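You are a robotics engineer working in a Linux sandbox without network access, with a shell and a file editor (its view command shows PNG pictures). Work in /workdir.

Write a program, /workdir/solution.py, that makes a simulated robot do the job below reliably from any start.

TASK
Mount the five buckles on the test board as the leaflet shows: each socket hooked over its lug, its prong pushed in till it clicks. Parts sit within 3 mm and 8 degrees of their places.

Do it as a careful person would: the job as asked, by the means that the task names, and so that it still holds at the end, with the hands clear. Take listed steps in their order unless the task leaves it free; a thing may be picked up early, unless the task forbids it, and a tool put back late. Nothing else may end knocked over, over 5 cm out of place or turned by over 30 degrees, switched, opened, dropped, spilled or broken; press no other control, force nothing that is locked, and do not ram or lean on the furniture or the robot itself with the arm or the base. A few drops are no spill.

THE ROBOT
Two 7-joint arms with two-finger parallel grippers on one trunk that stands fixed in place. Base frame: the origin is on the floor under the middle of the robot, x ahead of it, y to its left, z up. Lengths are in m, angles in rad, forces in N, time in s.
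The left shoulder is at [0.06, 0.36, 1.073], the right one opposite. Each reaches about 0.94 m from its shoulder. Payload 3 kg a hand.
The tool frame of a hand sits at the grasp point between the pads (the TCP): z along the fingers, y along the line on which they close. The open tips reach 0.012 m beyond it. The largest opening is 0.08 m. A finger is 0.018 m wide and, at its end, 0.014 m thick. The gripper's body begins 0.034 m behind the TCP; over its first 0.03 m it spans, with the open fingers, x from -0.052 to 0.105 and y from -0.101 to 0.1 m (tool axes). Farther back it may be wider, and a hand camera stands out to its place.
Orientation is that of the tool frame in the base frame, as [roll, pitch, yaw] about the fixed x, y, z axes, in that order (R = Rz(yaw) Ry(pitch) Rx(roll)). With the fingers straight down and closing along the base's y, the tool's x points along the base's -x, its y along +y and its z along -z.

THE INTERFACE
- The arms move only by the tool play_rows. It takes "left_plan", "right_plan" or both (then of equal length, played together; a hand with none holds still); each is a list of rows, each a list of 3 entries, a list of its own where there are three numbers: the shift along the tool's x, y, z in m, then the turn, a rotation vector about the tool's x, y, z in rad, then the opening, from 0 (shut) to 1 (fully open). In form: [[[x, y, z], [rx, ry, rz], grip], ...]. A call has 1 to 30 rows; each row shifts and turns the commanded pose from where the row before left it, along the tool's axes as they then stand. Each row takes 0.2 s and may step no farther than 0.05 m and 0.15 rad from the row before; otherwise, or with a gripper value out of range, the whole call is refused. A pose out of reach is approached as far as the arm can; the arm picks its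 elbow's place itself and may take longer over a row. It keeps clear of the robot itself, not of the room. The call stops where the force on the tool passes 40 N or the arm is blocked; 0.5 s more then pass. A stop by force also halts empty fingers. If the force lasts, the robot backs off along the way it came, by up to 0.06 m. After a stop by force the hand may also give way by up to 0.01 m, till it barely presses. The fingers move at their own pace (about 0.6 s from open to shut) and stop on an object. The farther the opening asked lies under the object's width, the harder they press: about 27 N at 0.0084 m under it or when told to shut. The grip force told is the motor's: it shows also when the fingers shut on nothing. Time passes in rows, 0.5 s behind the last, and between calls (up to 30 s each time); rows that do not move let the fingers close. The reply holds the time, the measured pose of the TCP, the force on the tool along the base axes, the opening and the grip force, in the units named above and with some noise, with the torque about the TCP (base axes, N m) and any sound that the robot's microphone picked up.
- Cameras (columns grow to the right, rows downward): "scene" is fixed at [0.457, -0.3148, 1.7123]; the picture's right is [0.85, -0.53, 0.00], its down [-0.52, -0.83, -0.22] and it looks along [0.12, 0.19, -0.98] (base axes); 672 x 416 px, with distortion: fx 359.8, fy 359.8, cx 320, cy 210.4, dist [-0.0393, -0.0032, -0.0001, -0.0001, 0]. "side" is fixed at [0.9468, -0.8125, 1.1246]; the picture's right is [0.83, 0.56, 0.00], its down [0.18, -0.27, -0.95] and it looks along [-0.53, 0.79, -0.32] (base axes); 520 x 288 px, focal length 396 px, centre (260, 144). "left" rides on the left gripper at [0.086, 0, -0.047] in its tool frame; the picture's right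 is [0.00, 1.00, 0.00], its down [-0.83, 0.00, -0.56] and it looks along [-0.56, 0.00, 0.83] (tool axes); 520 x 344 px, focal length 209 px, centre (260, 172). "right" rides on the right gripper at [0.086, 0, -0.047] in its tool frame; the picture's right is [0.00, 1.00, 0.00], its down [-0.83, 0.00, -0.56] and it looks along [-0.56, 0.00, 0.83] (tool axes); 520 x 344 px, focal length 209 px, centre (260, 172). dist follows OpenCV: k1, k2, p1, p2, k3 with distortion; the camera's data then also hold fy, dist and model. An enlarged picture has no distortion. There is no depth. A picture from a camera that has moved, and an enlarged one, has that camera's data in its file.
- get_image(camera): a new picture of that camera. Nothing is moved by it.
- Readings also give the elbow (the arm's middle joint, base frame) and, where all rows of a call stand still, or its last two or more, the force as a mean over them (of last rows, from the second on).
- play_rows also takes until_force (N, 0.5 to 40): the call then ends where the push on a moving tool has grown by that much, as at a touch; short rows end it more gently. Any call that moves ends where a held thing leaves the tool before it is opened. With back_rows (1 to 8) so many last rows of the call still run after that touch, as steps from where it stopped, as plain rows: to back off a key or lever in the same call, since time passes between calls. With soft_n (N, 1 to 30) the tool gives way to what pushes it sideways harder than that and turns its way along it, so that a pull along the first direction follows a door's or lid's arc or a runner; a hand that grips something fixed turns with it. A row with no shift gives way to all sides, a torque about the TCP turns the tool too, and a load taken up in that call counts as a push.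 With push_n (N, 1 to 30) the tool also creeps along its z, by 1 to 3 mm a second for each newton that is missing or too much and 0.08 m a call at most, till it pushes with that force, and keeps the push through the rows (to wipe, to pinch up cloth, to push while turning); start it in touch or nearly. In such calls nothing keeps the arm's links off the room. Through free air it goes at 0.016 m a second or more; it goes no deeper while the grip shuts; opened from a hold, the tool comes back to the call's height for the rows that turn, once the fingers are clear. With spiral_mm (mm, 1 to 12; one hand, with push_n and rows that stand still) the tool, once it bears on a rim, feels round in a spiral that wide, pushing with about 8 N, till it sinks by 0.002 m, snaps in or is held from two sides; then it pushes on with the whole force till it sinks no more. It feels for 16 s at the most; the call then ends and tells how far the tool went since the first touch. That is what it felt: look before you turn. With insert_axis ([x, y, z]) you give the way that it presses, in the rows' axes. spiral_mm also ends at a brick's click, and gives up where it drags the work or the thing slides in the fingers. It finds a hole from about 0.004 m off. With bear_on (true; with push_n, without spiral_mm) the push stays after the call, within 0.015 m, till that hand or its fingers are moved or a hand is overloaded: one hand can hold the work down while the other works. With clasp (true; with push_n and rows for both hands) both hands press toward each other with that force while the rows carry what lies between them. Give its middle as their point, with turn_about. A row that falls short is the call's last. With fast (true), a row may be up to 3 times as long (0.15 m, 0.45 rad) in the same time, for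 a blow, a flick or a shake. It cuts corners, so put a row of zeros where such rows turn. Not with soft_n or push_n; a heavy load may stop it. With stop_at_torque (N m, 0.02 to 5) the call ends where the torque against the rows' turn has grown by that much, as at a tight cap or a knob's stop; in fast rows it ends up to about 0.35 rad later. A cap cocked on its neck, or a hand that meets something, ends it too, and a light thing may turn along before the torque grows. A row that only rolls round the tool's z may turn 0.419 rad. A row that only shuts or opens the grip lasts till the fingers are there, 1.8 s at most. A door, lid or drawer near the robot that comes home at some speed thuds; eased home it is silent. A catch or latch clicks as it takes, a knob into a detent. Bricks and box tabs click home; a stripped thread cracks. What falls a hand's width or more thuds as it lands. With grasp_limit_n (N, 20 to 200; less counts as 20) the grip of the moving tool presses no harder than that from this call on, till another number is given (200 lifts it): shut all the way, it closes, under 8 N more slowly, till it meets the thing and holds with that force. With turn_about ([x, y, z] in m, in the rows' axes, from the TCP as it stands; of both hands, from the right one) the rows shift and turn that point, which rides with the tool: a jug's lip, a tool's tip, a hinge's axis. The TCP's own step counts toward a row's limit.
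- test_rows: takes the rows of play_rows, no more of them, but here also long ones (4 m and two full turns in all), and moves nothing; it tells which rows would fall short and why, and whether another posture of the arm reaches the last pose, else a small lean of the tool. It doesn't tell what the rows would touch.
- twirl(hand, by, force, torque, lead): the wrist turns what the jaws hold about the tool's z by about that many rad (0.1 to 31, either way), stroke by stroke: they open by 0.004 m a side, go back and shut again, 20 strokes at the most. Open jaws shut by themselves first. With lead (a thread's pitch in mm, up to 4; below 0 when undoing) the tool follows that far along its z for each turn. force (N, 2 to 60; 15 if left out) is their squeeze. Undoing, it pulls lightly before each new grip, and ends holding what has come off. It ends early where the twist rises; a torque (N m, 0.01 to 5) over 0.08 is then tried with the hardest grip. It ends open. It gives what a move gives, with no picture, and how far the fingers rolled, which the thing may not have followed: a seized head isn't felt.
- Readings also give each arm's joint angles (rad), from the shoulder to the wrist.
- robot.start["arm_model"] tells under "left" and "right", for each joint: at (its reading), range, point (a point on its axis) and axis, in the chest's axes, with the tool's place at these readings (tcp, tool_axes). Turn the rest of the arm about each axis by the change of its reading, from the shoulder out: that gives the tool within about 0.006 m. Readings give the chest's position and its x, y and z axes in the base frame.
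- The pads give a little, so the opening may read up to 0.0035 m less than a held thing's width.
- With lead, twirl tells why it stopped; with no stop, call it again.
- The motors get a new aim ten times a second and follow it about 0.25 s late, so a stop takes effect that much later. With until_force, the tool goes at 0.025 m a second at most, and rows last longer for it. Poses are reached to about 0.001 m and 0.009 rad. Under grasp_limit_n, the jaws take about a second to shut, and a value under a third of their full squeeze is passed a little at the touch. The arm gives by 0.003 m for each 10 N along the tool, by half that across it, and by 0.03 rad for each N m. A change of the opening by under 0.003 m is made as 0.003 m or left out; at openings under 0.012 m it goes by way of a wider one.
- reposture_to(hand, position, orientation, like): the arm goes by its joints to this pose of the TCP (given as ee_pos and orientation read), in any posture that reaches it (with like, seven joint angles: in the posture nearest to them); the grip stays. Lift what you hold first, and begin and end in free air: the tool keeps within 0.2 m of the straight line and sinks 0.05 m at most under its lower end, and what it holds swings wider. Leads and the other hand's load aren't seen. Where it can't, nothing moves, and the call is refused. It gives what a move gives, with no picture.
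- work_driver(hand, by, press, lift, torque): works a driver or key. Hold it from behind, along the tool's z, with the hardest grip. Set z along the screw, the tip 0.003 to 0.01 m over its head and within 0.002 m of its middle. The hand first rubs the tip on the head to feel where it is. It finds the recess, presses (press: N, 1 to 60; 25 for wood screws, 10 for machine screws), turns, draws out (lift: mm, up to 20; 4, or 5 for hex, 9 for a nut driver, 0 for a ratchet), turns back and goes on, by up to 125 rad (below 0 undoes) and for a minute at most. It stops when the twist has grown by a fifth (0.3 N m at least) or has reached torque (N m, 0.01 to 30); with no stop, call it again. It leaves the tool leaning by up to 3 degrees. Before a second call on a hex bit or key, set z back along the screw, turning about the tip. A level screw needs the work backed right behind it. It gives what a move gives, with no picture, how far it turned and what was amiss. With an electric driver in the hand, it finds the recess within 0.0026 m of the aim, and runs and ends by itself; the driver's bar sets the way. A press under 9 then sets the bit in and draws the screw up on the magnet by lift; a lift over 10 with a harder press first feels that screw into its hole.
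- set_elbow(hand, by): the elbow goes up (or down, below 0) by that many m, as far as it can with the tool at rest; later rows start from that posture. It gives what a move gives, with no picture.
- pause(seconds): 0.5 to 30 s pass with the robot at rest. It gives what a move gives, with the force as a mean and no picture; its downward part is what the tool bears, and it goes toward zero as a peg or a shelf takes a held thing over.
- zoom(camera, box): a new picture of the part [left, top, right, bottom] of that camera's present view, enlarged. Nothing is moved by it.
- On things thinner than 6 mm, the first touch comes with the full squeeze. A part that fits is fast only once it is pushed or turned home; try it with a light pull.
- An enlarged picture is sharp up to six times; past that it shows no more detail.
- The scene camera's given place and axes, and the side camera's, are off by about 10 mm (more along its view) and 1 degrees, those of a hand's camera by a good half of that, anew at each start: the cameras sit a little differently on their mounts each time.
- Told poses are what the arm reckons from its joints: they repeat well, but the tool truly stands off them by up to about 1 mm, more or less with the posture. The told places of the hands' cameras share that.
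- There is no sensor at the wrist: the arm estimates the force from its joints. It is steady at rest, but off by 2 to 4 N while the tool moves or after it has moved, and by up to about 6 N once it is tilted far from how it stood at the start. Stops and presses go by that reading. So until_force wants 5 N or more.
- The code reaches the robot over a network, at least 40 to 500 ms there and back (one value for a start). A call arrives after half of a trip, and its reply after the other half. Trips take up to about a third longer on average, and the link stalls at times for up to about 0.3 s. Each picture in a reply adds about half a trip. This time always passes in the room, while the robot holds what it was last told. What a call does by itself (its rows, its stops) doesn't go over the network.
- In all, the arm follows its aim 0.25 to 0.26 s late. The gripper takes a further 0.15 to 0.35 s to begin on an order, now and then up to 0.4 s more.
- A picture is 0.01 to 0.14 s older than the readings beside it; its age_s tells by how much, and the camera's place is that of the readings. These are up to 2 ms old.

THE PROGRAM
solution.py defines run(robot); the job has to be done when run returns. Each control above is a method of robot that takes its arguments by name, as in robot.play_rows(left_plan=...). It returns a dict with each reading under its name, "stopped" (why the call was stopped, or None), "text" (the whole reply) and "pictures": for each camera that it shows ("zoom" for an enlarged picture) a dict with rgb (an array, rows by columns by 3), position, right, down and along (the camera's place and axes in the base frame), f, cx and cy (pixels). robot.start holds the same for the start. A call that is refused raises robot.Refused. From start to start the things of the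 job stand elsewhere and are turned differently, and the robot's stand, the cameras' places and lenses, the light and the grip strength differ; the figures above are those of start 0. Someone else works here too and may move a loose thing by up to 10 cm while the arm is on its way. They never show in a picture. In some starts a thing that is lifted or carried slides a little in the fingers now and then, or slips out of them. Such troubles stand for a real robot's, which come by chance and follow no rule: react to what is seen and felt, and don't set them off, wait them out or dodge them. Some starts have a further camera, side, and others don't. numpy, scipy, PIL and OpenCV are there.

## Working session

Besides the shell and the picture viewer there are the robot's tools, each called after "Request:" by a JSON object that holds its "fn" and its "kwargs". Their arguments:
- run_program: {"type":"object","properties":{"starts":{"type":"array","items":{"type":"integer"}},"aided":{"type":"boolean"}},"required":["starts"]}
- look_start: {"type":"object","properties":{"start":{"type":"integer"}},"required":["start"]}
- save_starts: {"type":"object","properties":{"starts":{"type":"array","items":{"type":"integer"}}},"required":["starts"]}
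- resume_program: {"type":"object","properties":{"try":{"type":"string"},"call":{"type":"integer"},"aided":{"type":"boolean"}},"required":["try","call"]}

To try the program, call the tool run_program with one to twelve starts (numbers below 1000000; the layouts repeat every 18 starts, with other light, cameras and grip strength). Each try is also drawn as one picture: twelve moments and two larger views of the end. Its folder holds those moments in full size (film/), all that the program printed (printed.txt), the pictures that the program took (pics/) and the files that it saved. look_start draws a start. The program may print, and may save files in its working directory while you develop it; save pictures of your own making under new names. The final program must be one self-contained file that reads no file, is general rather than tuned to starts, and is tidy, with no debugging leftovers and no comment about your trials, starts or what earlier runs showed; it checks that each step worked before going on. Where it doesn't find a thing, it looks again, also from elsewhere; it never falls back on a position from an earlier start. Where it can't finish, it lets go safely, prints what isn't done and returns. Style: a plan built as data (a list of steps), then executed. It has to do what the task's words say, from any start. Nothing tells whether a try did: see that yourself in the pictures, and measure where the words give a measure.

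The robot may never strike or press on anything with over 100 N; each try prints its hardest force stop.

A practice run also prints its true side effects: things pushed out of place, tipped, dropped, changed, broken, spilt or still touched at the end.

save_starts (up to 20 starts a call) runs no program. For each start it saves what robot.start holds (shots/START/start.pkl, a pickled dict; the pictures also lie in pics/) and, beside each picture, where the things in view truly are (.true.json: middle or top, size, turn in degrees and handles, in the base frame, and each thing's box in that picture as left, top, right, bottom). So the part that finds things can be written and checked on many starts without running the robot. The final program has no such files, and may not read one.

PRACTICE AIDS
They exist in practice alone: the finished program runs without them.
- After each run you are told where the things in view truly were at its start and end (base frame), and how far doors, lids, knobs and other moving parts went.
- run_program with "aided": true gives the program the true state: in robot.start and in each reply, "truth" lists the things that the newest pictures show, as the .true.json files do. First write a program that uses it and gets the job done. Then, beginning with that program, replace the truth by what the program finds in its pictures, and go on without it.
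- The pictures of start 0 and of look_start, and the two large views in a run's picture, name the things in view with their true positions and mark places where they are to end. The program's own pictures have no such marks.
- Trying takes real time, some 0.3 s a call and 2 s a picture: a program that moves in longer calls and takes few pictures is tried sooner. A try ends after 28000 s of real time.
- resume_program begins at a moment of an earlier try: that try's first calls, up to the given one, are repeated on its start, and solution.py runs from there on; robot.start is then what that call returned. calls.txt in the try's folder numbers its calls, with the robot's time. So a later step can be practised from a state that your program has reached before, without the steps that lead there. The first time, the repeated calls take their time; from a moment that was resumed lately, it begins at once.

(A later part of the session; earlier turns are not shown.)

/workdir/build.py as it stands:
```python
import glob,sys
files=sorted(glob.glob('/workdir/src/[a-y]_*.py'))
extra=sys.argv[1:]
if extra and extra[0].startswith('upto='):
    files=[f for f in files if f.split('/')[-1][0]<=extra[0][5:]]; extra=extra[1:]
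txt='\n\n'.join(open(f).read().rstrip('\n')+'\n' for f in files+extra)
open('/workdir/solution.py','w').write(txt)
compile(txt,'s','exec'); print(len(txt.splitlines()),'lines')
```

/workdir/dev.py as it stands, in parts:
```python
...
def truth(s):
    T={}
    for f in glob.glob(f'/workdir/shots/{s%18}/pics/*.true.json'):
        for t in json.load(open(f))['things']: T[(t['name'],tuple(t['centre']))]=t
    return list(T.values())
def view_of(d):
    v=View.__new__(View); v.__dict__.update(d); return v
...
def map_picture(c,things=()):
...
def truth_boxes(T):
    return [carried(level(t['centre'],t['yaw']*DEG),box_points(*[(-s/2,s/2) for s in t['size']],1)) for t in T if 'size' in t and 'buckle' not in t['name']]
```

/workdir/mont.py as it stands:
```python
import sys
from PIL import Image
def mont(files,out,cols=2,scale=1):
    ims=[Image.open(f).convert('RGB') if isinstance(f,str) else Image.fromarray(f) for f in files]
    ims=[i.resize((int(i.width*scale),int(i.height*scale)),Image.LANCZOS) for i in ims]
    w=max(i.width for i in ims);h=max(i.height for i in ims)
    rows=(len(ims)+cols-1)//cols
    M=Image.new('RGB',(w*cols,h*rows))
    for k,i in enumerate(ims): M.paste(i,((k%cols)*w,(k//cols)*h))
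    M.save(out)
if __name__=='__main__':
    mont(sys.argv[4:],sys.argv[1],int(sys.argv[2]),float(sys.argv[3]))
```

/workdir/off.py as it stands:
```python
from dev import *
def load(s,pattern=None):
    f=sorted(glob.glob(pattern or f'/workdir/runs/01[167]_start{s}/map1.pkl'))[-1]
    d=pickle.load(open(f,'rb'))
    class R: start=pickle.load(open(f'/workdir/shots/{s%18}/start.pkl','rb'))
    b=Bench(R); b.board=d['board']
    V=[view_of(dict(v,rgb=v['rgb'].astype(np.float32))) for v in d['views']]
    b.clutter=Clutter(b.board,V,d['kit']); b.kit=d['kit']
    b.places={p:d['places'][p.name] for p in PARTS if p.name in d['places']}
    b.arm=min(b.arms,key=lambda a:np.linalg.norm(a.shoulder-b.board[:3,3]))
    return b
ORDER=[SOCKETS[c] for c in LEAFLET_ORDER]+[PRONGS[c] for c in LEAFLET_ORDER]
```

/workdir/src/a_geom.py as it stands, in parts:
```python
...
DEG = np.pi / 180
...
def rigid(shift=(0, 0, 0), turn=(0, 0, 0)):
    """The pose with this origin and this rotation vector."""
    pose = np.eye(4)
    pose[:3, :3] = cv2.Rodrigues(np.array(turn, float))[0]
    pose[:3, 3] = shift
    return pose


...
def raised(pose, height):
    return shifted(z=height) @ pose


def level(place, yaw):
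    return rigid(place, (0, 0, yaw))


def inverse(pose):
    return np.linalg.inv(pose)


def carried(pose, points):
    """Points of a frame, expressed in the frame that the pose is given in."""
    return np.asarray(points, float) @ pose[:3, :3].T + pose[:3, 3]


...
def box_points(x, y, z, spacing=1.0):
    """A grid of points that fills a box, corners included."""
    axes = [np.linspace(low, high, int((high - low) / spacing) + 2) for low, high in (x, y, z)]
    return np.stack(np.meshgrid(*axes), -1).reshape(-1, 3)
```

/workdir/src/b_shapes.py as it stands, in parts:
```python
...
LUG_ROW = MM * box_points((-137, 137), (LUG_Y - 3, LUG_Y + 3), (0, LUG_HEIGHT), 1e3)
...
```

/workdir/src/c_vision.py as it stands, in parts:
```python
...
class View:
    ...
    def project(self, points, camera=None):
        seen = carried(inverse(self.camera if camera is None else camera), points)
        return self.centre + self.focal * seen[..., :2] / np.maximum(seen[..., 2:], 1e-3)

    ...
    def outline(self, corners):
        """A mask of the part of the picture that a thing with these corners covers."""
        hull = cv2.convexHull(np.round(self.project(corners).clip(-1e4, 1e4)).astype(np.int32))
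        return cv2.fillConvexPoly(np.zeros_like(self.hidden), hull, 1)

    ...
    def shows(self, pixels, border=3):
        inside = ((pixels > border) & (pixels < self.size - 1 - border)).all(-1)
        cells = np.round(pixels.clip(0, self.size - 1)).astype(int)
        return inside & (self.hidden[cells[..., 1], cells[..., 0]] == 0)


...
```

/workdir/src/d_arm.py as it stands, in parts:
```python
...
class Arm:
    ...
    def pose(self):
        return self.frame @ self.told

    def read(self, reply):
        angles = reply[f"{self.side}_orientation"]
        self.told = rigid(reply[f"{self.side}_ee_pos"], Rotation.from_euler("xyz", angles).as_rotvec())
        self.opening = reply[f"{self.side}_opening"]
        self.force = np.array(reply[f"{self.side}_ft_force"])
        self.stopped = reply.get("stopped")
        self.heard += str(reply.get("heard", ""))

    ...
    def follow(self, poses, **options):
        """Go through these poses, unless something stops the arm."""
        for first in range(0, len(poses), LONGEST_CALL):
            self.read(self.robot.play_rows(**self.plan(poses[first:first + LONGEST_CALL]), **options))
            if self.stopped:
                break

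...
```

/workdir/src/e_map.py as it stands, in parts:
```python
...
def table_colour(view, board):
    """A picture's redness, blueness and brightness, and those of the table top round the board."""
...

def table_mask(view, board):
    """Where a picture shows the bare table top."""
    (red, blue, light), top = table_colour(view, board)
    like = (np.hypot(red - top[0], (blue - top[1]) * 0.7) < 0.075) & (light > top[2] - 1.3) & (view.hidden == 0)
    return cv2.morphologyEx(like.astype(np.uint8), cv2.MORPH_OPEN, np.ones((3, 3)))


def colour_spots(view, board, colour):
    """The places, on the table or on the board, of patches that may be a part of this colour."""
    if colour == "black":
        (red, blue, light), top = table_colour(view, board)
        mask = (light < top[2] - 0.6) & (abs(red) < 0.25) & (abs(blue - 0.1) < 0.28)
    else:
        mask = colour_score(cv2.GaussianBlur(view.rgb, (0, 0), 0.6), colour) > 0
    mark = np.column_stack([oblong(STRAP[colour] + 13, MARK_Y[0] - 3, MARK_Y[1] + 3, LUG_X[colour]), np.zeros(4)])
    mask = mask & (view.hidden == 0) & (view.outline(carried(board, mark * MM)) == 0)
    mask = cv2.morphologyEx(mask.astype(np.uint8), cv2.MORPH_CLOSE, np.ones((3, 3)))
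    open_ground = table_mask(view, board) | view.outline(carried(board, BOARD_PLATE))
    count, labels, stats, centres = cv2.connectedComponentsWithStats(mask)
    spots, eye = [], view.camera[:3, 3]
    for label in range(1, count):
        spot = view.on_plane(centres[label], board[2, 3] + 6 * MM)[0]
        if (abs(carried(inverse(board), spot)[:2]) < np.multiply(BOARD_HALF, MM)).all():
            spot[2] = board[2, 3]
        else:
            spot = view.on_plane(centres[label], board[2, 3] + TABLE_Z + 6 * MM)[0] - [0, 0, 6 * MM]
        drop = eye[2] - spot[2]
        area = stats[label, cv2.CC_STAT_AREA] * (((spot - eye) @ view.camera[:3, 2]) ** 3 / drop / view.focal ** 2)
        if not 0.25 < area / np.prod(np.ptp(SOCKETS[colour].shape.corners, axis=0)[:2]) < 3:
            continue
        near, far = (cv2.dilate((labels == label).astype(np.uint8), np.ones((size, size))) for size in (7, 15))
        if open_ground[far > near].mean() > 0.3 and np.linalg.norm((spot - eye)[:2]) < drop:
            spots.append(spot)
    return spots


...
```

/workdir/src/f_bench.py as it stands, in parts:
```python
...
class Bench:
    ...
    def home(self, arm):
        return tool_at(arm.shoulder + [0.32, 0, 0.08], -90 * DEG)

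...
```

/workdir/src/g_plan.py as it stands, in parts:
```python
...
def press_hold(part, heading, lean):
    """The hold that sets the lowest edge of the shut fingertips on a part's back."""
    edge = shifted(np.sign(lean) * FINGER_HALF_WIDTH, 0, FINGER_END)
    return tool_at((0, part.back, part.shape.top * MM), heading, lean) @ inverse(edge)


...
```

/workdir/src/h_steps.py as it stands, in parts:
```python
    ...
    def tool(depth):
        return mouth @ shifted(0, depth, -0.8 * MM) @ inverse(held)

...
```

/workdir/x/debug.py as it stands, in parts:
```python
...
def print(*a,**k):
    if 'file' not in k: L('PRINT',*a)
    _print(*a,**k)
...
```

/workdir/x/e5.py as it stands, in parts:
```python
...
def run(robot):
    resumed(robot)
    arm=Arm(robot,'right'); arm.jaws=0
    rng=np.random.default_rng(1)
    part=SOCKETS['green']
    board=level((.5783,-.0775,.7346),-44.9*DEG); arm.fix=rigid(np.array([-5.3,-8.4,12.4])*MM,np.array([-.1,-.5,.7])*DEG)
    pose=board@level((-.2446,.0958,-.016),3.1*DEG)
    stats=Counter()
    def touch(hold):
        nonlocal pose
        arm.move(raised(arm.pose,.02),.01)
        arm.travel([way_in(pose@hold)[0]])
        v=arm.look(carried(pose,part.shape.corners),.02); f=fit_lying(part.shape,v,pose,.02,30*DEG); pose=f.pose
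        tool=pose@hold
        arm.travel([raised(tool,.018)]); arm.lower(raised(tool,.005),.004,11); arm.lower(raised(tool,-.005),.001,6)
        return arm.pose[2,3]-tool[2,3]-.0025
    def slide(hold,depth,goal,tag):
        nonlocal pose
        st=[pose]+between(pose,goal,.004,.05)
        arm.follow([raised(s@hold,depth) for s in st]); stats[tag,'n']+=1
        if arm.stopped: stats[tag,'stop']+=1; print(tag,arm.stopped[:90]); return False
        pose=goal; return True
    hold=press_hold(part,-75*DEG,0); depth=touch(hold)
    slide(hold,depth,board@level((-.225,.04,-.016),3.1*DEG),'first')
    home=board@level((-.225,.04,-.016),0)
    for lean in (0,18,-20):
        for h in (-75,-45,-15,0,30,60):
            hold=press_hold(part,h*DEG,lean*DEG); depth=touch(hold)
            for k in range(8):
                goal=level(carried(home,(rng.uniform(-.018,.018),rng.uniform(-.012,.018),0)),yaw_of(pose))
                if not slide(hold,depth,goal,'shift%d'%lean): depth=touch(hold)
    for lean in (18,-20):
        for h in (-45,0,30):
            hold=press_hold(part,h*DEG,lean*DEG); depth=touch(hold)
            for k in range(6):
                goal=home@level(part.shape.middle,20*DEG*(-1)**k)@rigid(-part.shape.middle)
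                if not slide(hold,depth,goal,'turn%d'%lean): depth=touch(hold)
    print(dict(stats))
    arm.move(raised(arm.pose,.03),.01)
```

View /workdir/tmp/o.png

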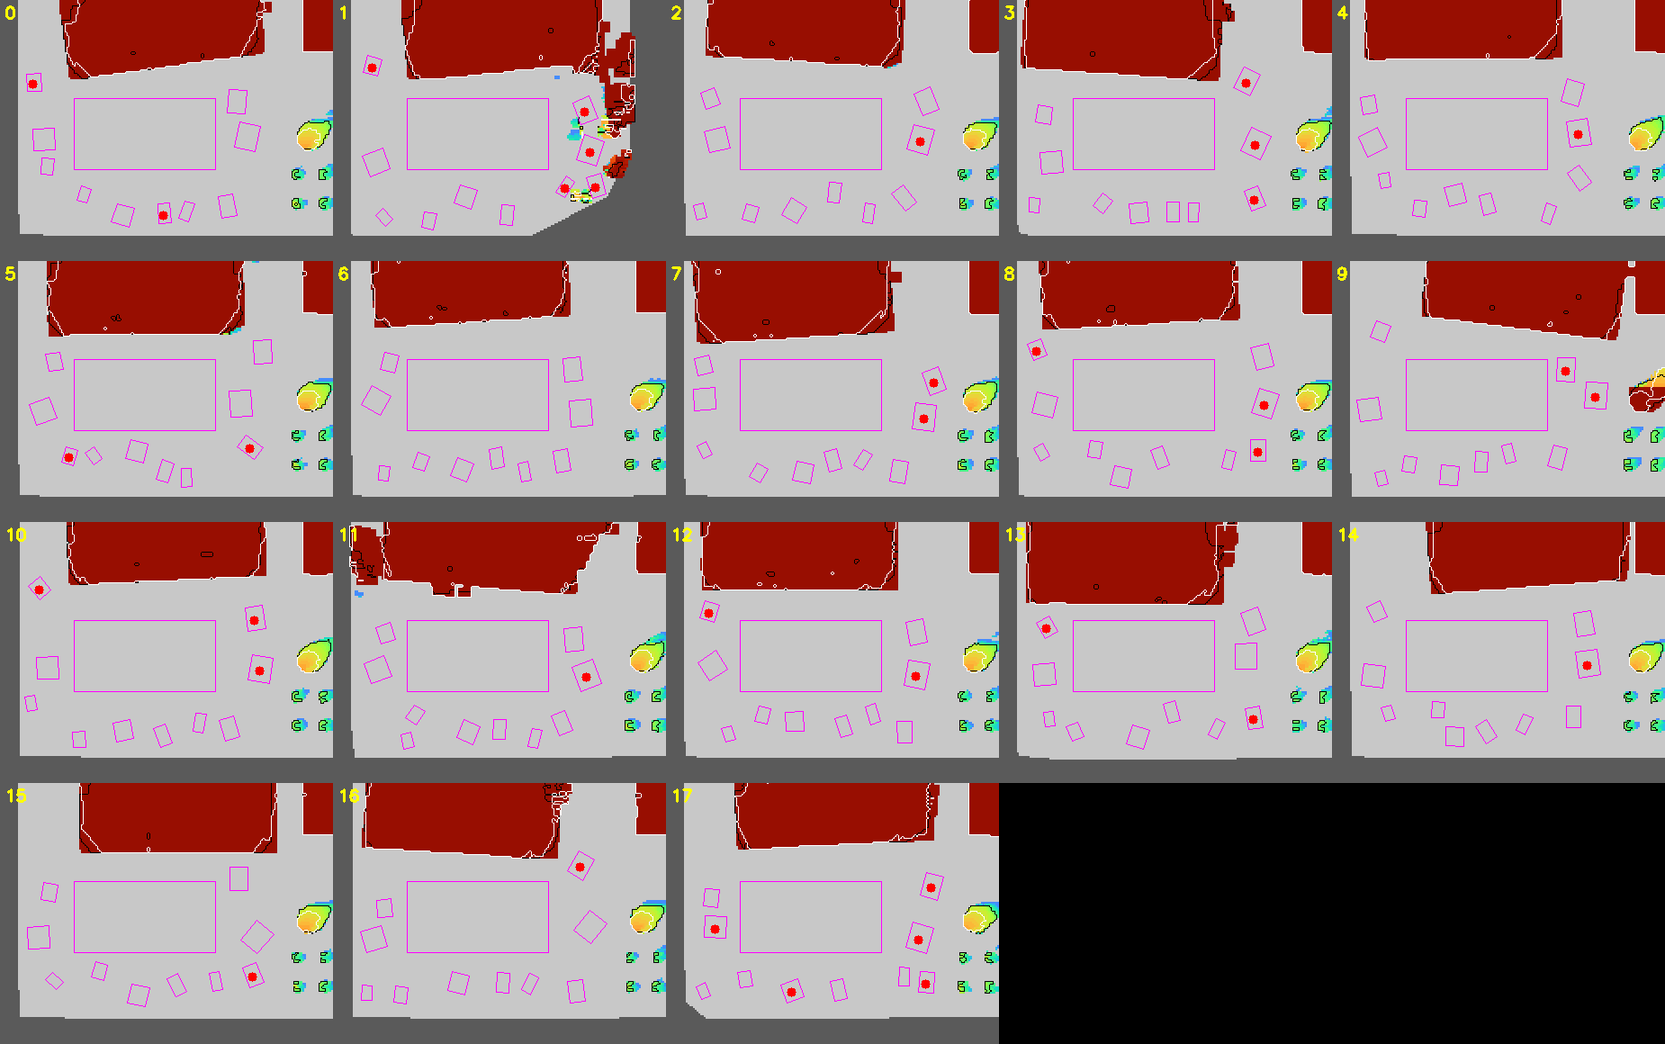

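```bash
cd /workdir && python3 - <<'EOF'
t=open('x/e5.py').read()
a=t.index("    for lean in (0,18,-20):"); b=t.index("    print(dict(stats))")
t=t[:a]+'''    for tag,jaws,less,turn in (('base',0,0,.05),('parted',.005,0,.05),('light',0,.0013,.05),('slow',0,0,.02)):
        arm.jaws=jaws; P['less']=less; P['turn']=turn
        for h in (-60,-20,20):
            hold=press_hold(part,h*DEG,0); depth=touch(hold)
            for k in range(10):
                goal=home@level(part.shape.middle,15*DEG*(-1)**k)@rigid(-part.shape.middle)
                if not slide(hold,depth,goal,tag): depth=touch(hold)
            print(tag,'F',arm.force)
'''+t[b:]
t=t.replace("return arm.pose[2,3]-tool[2,3]-.0025","return arm.pose[2,3]-tool[2,3]-.0025+P['less']").replace(".004,.05)",".004,P['turn'])").replace("    stats=Counter()","    stats=Counter(); P=dict(less=0,turn=.05)").replace("print(tag,arm.stopped[:90])","print(tag,arm.stopped[66:80],end='; ')")
open('x/e6.py','w').write(t)
EOF
python3 build.py x/common.py x/e6.py
```

```text
1481 lines
```

Request:
{"fn": "resume_program", "kwargs": {"try": "011_start0", "call": 53}}

```text
start 0: the program ran to its end; ended at 728 s after 287 calls; force stops 14, the hardest at 43 N; side effects: none; picture: runs/018_start0/film.png
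truly, at the start (base frame, m): buckle socket middle [0.389, -0.078, 0.726], turned -62.0 degrees; buckle socket middle [0.376, 0.024, 0.726], turned -51.0 degrees; buckle socket middle [0.486, 0.178, 0.726], turned -42.0 degrees; buckle socket middle [0.417, -0.171, 0.726], turned -62.0 degrees; buckle socket middle [0.413, 0.073, 0.727], turned -42.0 degrees; buckle prong middle [0.524, -0.265, 0.726], turned -64.0 degrees; buckle prong middle [0.485, -0.233, 0.726], turned -42.0 degrees; buckle prong middle [0.596, -0.322, 0.726], turned -35.0 degrees; buckle prong middle [0.775, -0.172, 0.726], turned -49.0 degrees; buckle prong middle [0.737, -0.243, 0.727], turned -57.0 degrees; leaflet middle [0.778, 0.075, 0.853], turned -37.0 degrees; door lever middle [0.538, 0.554, 1.021], turned to -0.0 degrees (shut 0.0, open 40.0); test board middle [0.58, -0.078, 0.736], turned -45.0 degrees; bearing block middle [0.711, -0.428, 0.743], turned -39.0 degrees; bearing block middle [0.757, -0.382, 0.743], turned -31.0 degrees
truly, at the end (base frame, m): buckle socket middle [0.389, -0.078, 0.726], turned -62.0 degrees; buckle socket middle [0.376, 0.024, 0.726], turned -51.0 degrees; buckle socket middle [0.462, 0.124, 0.726], turned -26.0 degrees; buckle socket middle [0.417, -0.171, 0.726], turned -62.0 degrees; buckle socket middle [0.413, 0.073, 0.727], turned -42.0 degrees; buckle prong middle [0.524, -0.265, 0.726], turned -64.0 degrees; buckle prong middle [0.485, -0.233, 0.726], turned -42.0 degrees; buckle prong middle [0.596, -0.322, 0.726], turned -35.0 degrees; buckle prong middle [0.775, -0.172, 0.726], turned -49.0 degrees; buckle prong middle [0.737, -0.243, 0.727], turned -57.0 degrees; test board middle [0.58, -0.078, 0.736], turned -45.0 degrees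; door lever middle [0.538, 0.554, 1.021], turned to -0.0 degrees (shut 0.0, open 40.0); leaflet middle [0.778, 0.075, 0.853], turned -37.0 degrees; door middle [0.334, 0.758, 0.999], turned to 0.0 degrees (shut 0.0, open 100.0)
truly, parts that move: door lever turns from 0 (shut) to 40 (open) degrees: -0 at the start, -0 to -0 on the way, -0 at the end; door turns from 0 (shut) to 100 (open) degrees: 0 at the start, 0 to 0 on the way, 0 at the end
base mit at 41 N (t; base mit at 40 N (t; base F [-1.  -0.6  7. ]
base mit at 42 N (t; base F [ 0.3 -0.6  0.7]
base imit at 40 N (; base F [-0.5  4.1 32.2]
parted mit at 42 N (t; parted F [-1.   0.5  4.8]
parted mit at 41 N (t; parted F [-2.7 -0.5  9.1]
parted imit at 40 N (; parted mit at 41 N (t; parted F [-0.4  0.  -0.1]
light F [-2.  -0.6 17.1]
light imit at 40 N (; light F [ 0.5  1.4 14.2]
light imit at 40 N (; light imit at 40 N (; light F [ 1.3  1.4 12.9]
slow imit at 40 N (; slow F [ 0.7  0.8 36.6]
slow mit at 43 N (t; slow F [-0.1 -0.4  0.3]
slow mit at 42 N (t; slow F [-0.4  0.4  1.4]
{('first', 'n'): 1, ('base', 'n'): 30, ('base', 'stop'): 4, ('parted', 'n'): 30, ('parted', 'stop'): 4, ('light', 'n'): 30, ('light', 'stop'): 3, ('slow', 'n'): 30, ('slow', 'stop'): 3}
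```

```bash
cd /workdir && python3 - <<'EOF'
t=open('x/e5.py').read()
t=t.replace("        return arm.pose[2,3]-tool[2,3]-.0025","        arm.follow([raised(arm.pose,-.002)]); return 0")
t=t.replace("arm.follow([raised(s@hold,depth) for s in st]); stats","off=arm.pose@inverse(pose@hold); arm.follow([off@s@hold for s in st[1:]]); F.append(arm.force[2]); stats")
t=t.replace("    stats=Counter()","    stats=Counter(); F=[]").replace("print(tag,arm.stopped[:90])","print(tag,arm.stopped[66:80],end='; ')")
t=t.replace("for lean in (18,-20):","for lean in (0,18,-20):").replace("    print(dict(stats))","    print(dict(stats),np.percentile(F,[0,10,50,90,100]))")
open('x/e6.py','w').write(t)
EOF
python3 build.py x/common.py x/e6.py
```

```text
1485 lines
```

Request:
{"fn": "resume_program", "kwargs": {"try": "011_start0", "call": 53}}

```text
start 0: the program ran to its end; ended at 836 s after 469 calls; force stops 13, the hardest at 54 N; side effects: none; picture: runs/019_start0/film.png
truly, at the start (base frame, m): buckle socket middle [0.389, -0.078, 0.726], turned -62.0 degrees; buckle socket middle [0.376, 0.024, 0.726], turned -51.0 degrees; buckle socket middle [0.486, 0.178, 0.726], turned -42.0 degrees; buckle socket middle [0.417, -0.171, 0.726], turned -62.0 degrees; buckle socket middle [0.413, 0.073, 0.727], turned -42.0 degrees; buckle prong middle [0.524, -0.265, 0.726], turned -64.0 degrees; buckle prong middle [0.485, -0.233, 0.726], turned -42.0 degrees; buckle prong middle [0.596, -0.322, 0.726], turned -35.0 degrees; buckle prong middle [0.775, -0.172, 0.726], turned -49.0 degrees; buckle prong middle [0.737, -0.243, 0.727], turned -57.0 degrees; leaflet middle [0.778, 0.075, 0.853], turned -37.0 degrees; door lever middle [0.538, 0.554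, 1.021], turned to -0.0 degrees (shut 0.0, open 40.0); test board middle [0.58, -0.078, 0.736], turned -45.0 degrees; bearing block middle [0.711, -0.428, 0.743], turned -39.0 degrees; bearing block middle [0.757, -0.382, 0.743], turned -31.0 degrees
truly, at the end (base frame, m): buckle socket middle [0.389, -0.078, 0.726], turned -62.0 degrees; buckle socket middle [0.376, 0.024, 0.726], turned -51.0 degrees; buckle socket middle [0.461, 0.123, 0.726], turned -65.0 degrees; buckle socket middle [0.417, -0.171, 0.726], turned -62.0 degrees; buckle socket middle [0.413, 0.073, 0.727], turned -42.0 degrees; buckle prong middle [0.524, -0.265, 0.726], turned -64.0 degrees; buckle prong middle [0.485, -0.233, 0.726], turned -42.0 degrees; buckle prong middle [0.596, -0.322, 0.726], turned -35.0 degrees; buckle prong middle [0.775, -0.172, 0.726], turned -49.0 degrees; buckle prong middle [0.737, -0.243, 0.727], turned -57.0 degrees; test board middle [0.58, -0.078, 0.736], turned -45.0 degrees; door lever middle [0.538, 0.554, 1.021], turned to -0.0 degrees (shut 0.0, open 40.0); leaflet middle [0.78, 0.075, 0.853], turned -37.0 degrees; door middle [0.334, 0.758, 0.999], turned to 0.0 degrees (shut 0.0, open 100.0)
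truly, parts that move: door lever turns from 0 (shut) to 40 (open) degrees: -0 at the start, -0 to -0 on the way, -0 at the end; door turns from 0 (shut) to 100 (open) degrees: 0 at the start, 0 to 0 on the way, 0 at the end
shift0 mit at 54 N (t; shift0 mit at 40 N (t; shift18 mit at 40 N (t; shift18 mit at 40 N (t; turn0 mit at 40 N (t; turn18 imit at 40 N (; turn18 imit at 40 N (; turn18 imit at 40 N (; turn18 mit at 40 N (t; turn-20 mit at 40 N (t; {('first', 'n'): 1, ('shift0', 'n'): 48, ('shift0', 'stop'): 2, ('shift18', 'n'): 48, ('shift18', 'stop'): 2, ('shift-20', 'n'): 48, ('turn0', 'n'): 18, ('turn0', 'stop'): 1, ('turn18', 'n'): 18, ('turn18', 'stop'): 4, ('turn-20', 'n'): 18, ('turn-20', 'stop'): 1} [-1.5  2.   4.4  6.  15.1]
```

```bash
cd /workdir && cat > t8.py <<'EOF'
from off import *
ims=[]
for s,idx in ((1,(0,4,5)),(11,(1,2,3))):
    d=pickle.load(open(glob.glob(f'runs/01[67]_start{s}/map1.pkl')[0],'rb')); V=[view_of(dict(v,rgb=v['rgb'].astype(np.float32))) for v in d['views']]
    ims+=[V[i].rgb.astype(np.uint8) for i in idx]
    for i in idx:
        v=V[i]; m=table_mask(v,d['board']); im=v.rgb.astype(np.uint8); im[m>0]=im[m>0]//2+np.uint8([0,100,100]); ims.append(im); print(s,i,table_colour(v,d['board'])[1])
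mont(ims,'tmp/o.png',3,.85)
EOF
python3 t8.py
```

```text
1 0 [ 0.157 -0.277  4.81 ]
1 4 [ 0.152 -0.265  4.878]
1 5 [ 0.153 -0.273  4.88 ]
11 1 [ 0.206 -0.312  4.734]
11 2 [ 0.21  -0.316  4.752]
11 3 [ 0.199 -0.292  4.618]
```

View /workdir/tmp/o.png

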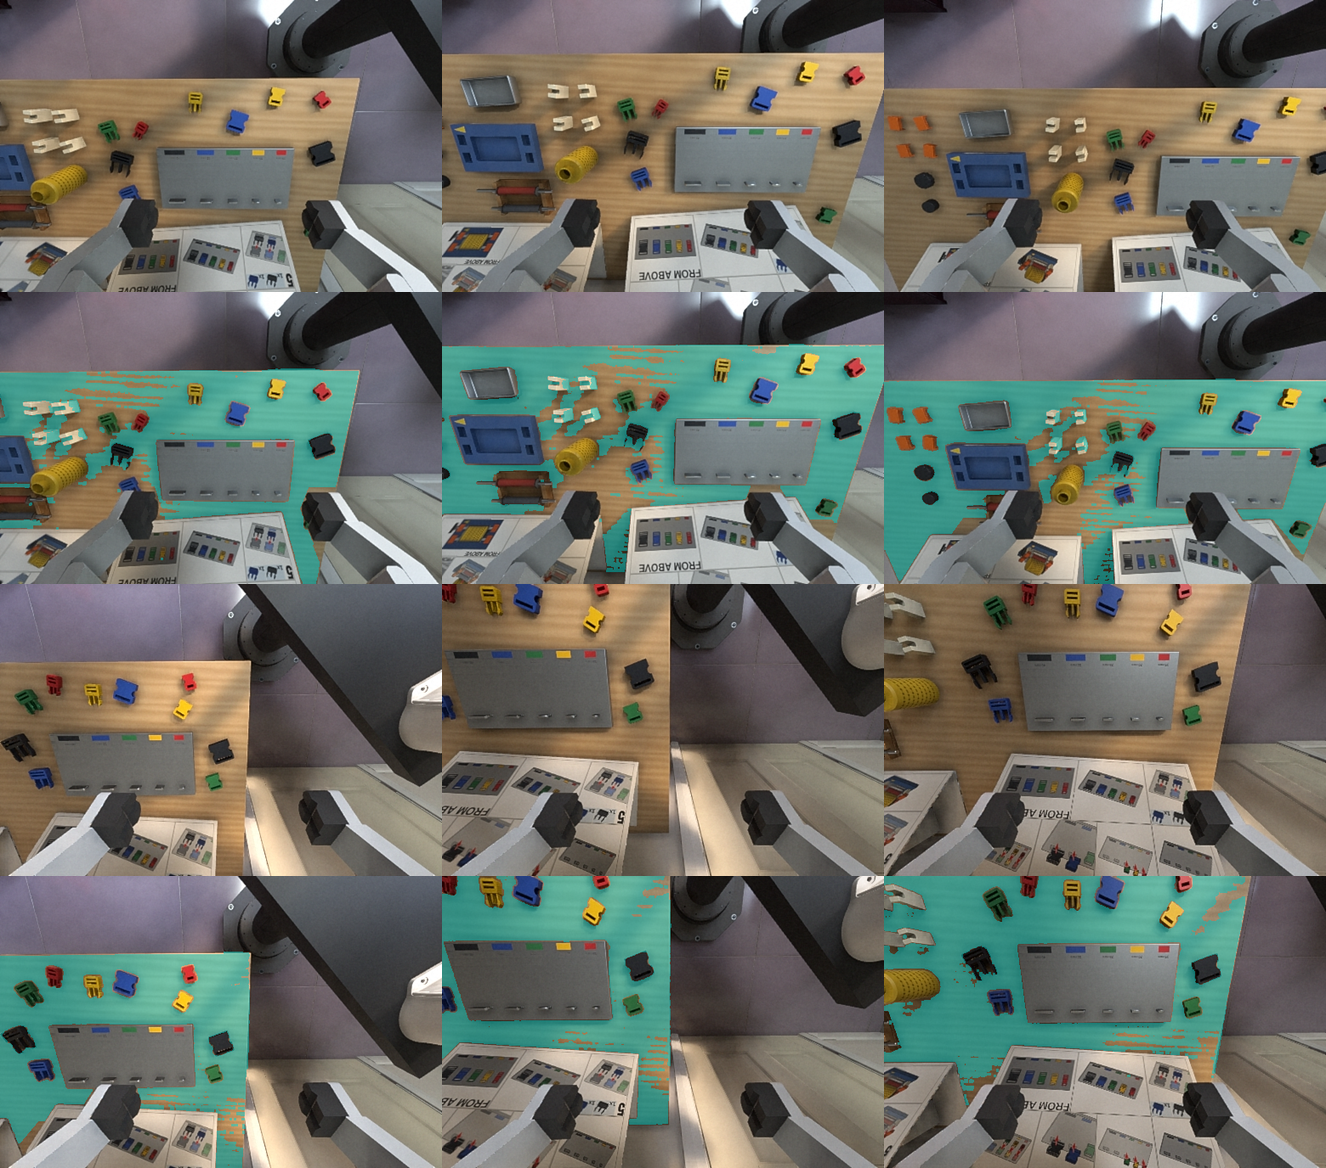

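```bash
cd /workdir && cat > t9.py <<'EOF'
from off import *
# chroma scatter: table (by geometry) vs leaflet, blocks, barrel, relative to the view's table median
ims=[]
for s in range(18):
    d=pickle.load(open(glob.glob(f'runs/01[167]_start{s}/map1.pkl')[-1],'rb')); V=[view_of(dict(v,rgb=v['rgb'].astype(np.float32))) for v in d['views']]; B=d['board']
    im=np.full((240,240,3),255,np.uint8); cv2.circle(im,(120,120),int(.075*300),(0,0,0),1)
    T=truth(s); leaf=[t for t in T if t['name']=='leaflet']
    for v in V:
        (r,b,l),top=table_colour(v,B)
        cover=v.hidden.copy()
        for c in d['kit']+[carried(B,LUG_ROW)]: cover|=v.outline(c)
        cover|=v.outline(carried(B,box_points((.33,.42),(-.19,.04),(-.016,.085),1)))
        cover|=v.outline(carried(B,box_points((-.29,.33),(.09,.3),(-.016,.25),1)))
        cover=cv2.dilate(cover,np.ones((7,7)))
        def put(pts,col,usecover=True):
            q=v.project(pts); q=np.round(q[v.shows(q)]).astype(int)
            if usecover: q=q[cover[q[:,1],q[:,0]]==0]
            x=(120+300*(r[q[:,1],q[:,0]]-top[0])).clip(0,239).astype(int); y=(120-300*(b[q[:,1],q[:,0]]-top[1])).clip(0,239).astype(int); im[y,x]=col
        put(carried(B,box_points((-.12,.12),(-.05,.03),(0,0),.01)),(120,120,120),False)
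        put(carried(B,box_points((-.02,.08),(.17,.2),(0.03,0.03),.003)),(0,0,255),False)
        put(carried(B,box_points((.362,.378),(-.008,.008),(0.02,0.05),.004)),(200,180,0),False)
        put(carried(B,box_points((-.26,.34),(-.21,.09),(-.016,-.016),.008)),(255,0,0))
    cv2.putText(im,str(s),(5,15),0,.5,(0,0,0),1); ims.append(im)
mont(ims,'tmp/o.png',6,1)
EOF
python3 t9.py
```

```text
(no output)
```

View /workdir/tmp/o.png

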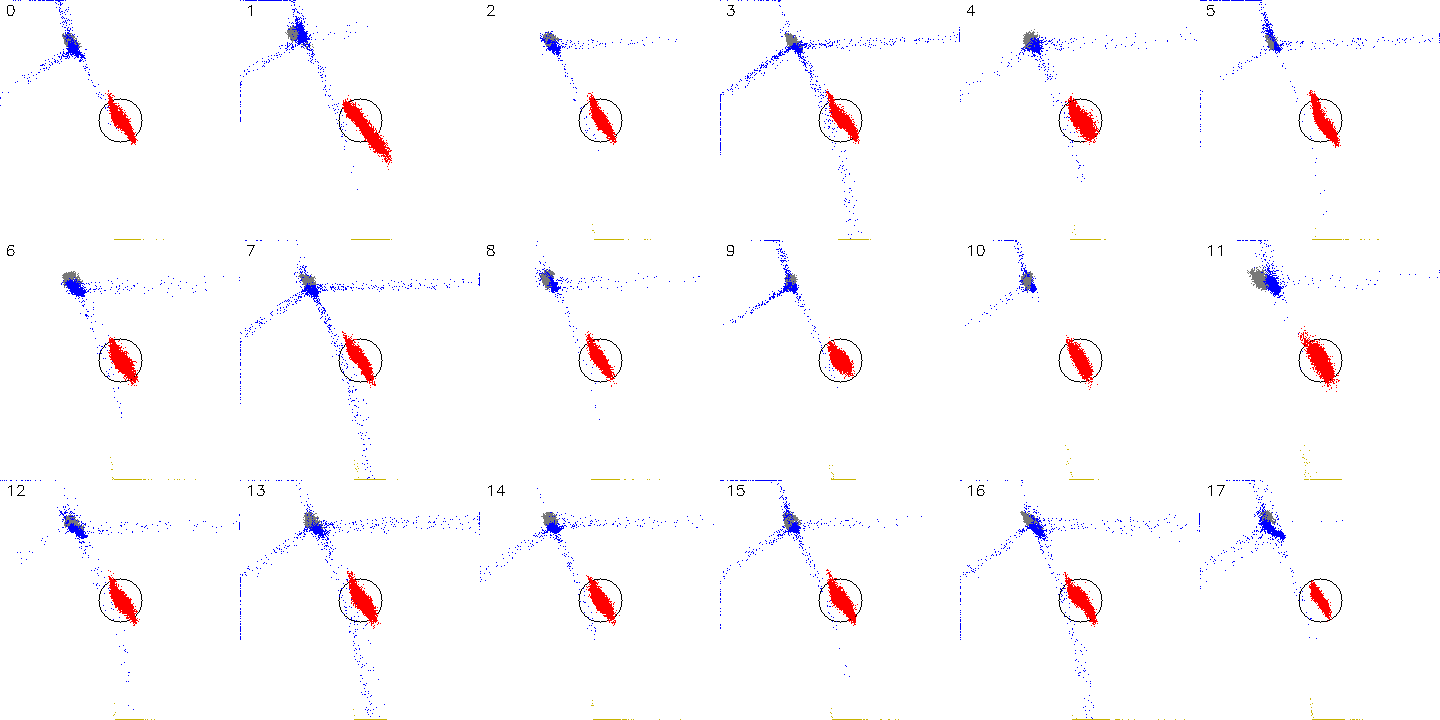

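```bash
cd /workdir && python3 - <<'EOF'
t=open('src/e_map.py').read()
old=t[t.index('def table_mask'):t.index('def colour_spots')]
new='''def table_mask(view, board):
    """Where a picture shows the bare table top, in warm light or in cool."""
    (red, blue, light), top = table_colour(view, board)
    warmth = 0.57 * (red - top[0]) - 0.82 * (blue - top[1])
    tint = 0.82 * (red - top[0]) + 0.57 * (blue - top[1])
    like = (warmth > -0.115) & (warmth < 0.26) & (abs(tint) < 0.07) & (light > top[2] - 1.3) & (view.hidden == 0)
    return cv2.morphologyEx(like.astype(np.uint8), cv2.MORPH_OPEN, np.ones((3, 3)))


'''
open('src/e_map.py','w').write(t.replace(old,new))
EOF
cat > t10.py <<'EOF'
from off import *
ims=[]
for s in range(18):
    b=load(s); im=map_picture(b.clutter,b.kit+truth_boxes(truth(s)))[20:330,80:520].copy(); cv2.putText(im,str(s),(5,20),0,.6,(255,255,0),2); ims.append(im)
mont(ims,'tmp/o.png',5,.72)
EOF
python3 t10.py
```

```text
(no output)
```

View /workdir/tmp/o.png

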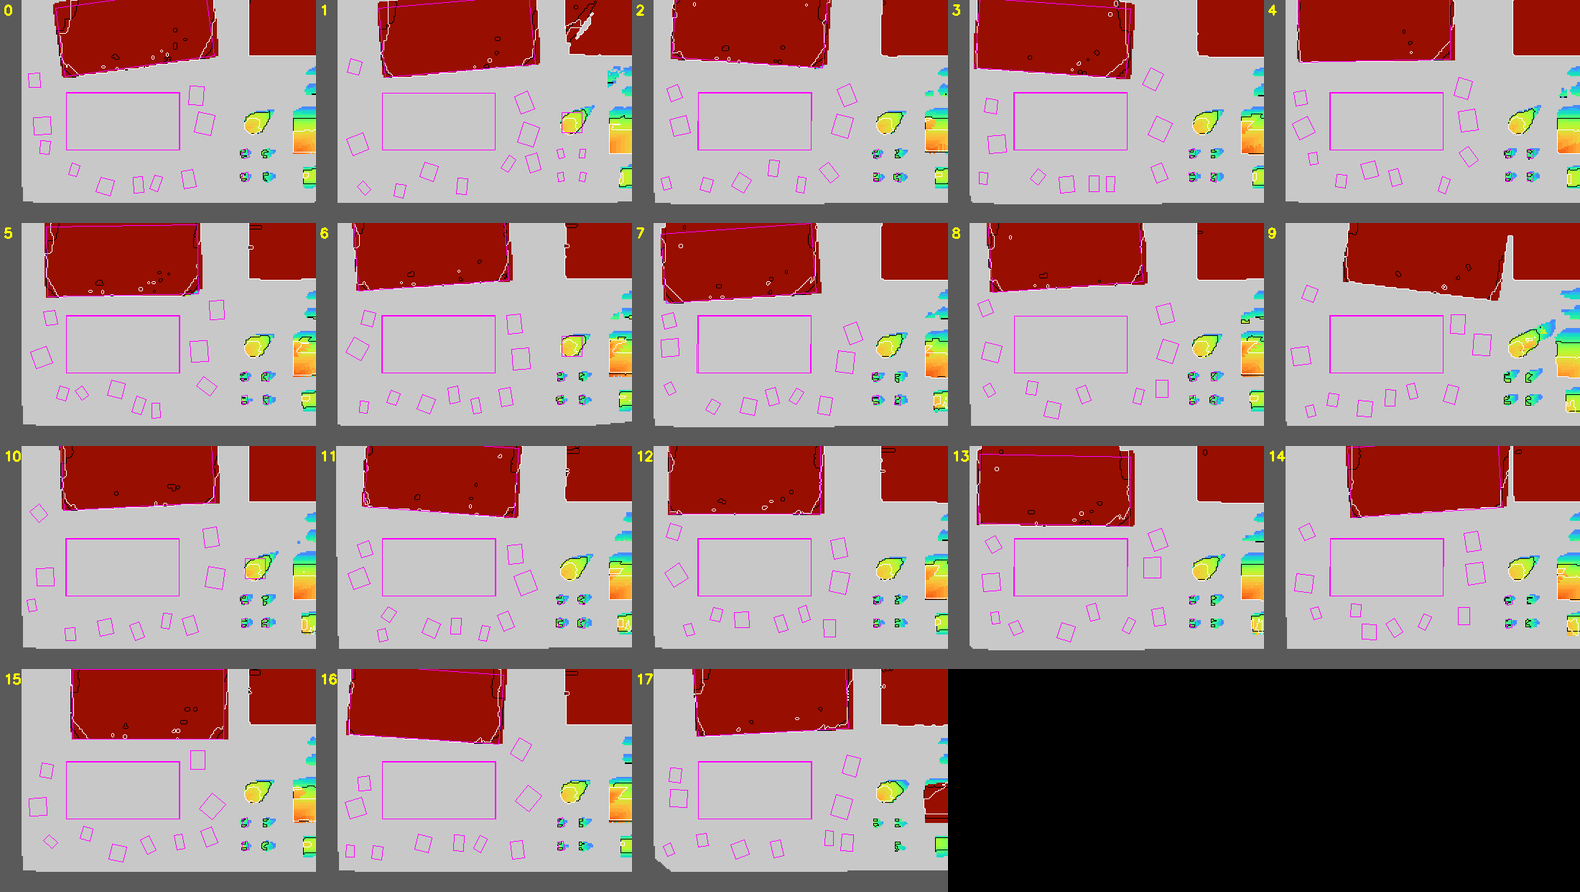

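```bash
cd /workdir && python3 - <<'EOF'
t=open('src/e_map.py').read()
t=t.replace('''(view.hidden == 0)
    return cv2.morphologyEx(like''','''(view.hidden == 0)
    total, count = (cv2.blur(np.float32(layer), (41, 41)) for layer in (warmth * like, like))
    like &= (warmth + 0.06) * count > total
    return cv2.morphologyEx(like''')
open('src/e_map.py','w').write(t)
EOF
python3 t10.py
```

```text
(no output)
```

View /workdir/tmp/o.png

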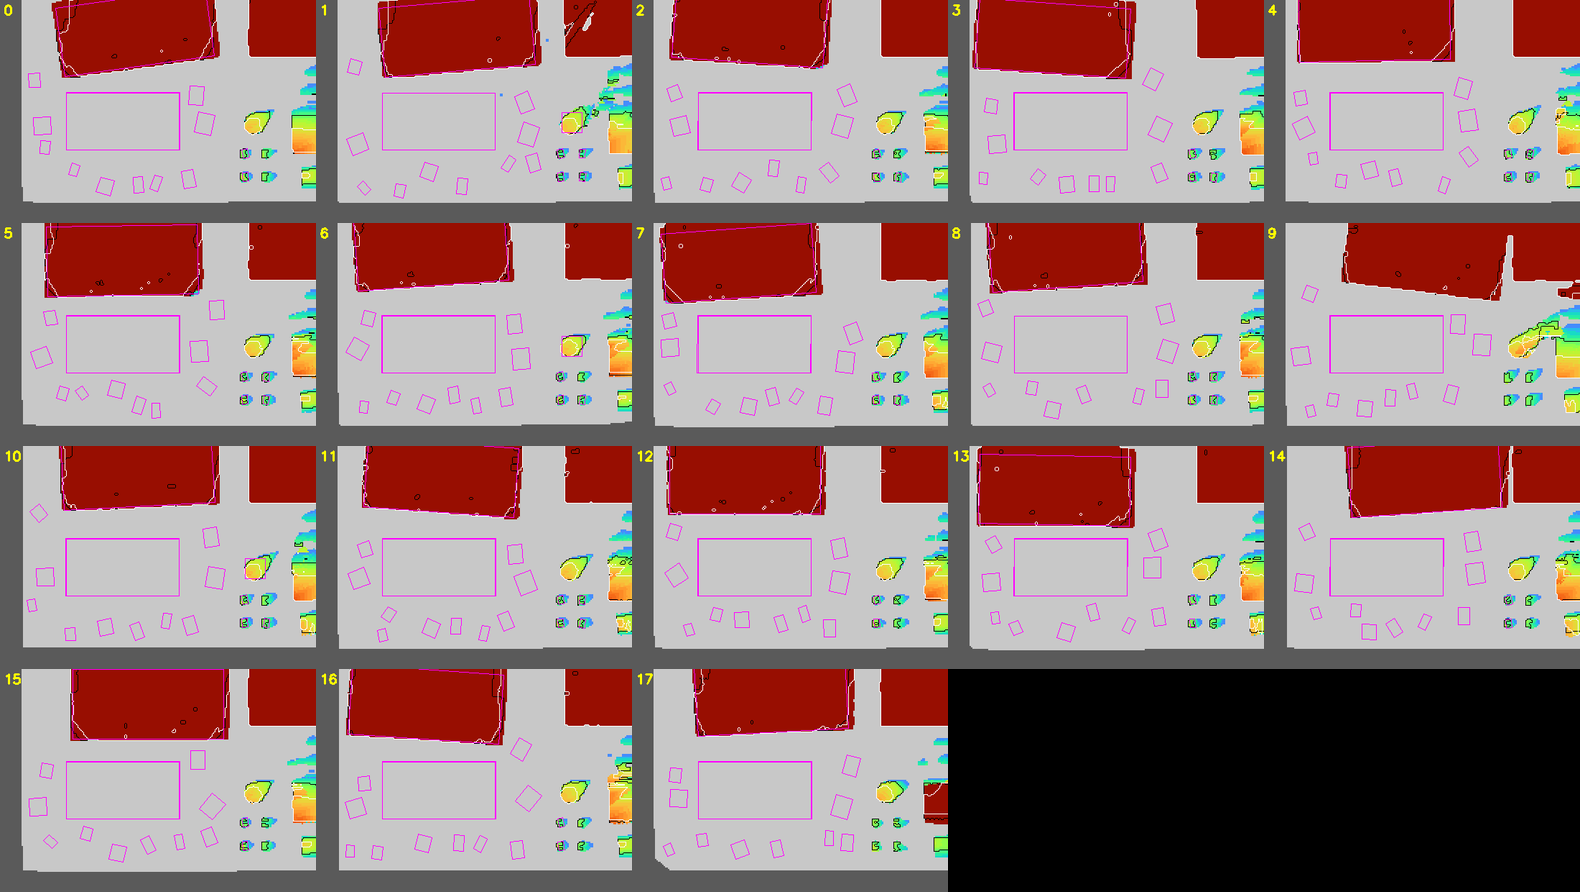

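```bash
cd /workdir && sed -i 's/(warmth + 0.06) \* count/(warmth + 0.07) * count/' src/e_map.py; R=runs/011_start0; python3 mont.py tmp/p.png 3 1 $R/ov_038.jpg $R/ov_055.jpg $R/ov_032.jpg $R/ov_045.jpg $R/ov_023.jpg $R/ov_041.jpg
```

```text
(no output)
```

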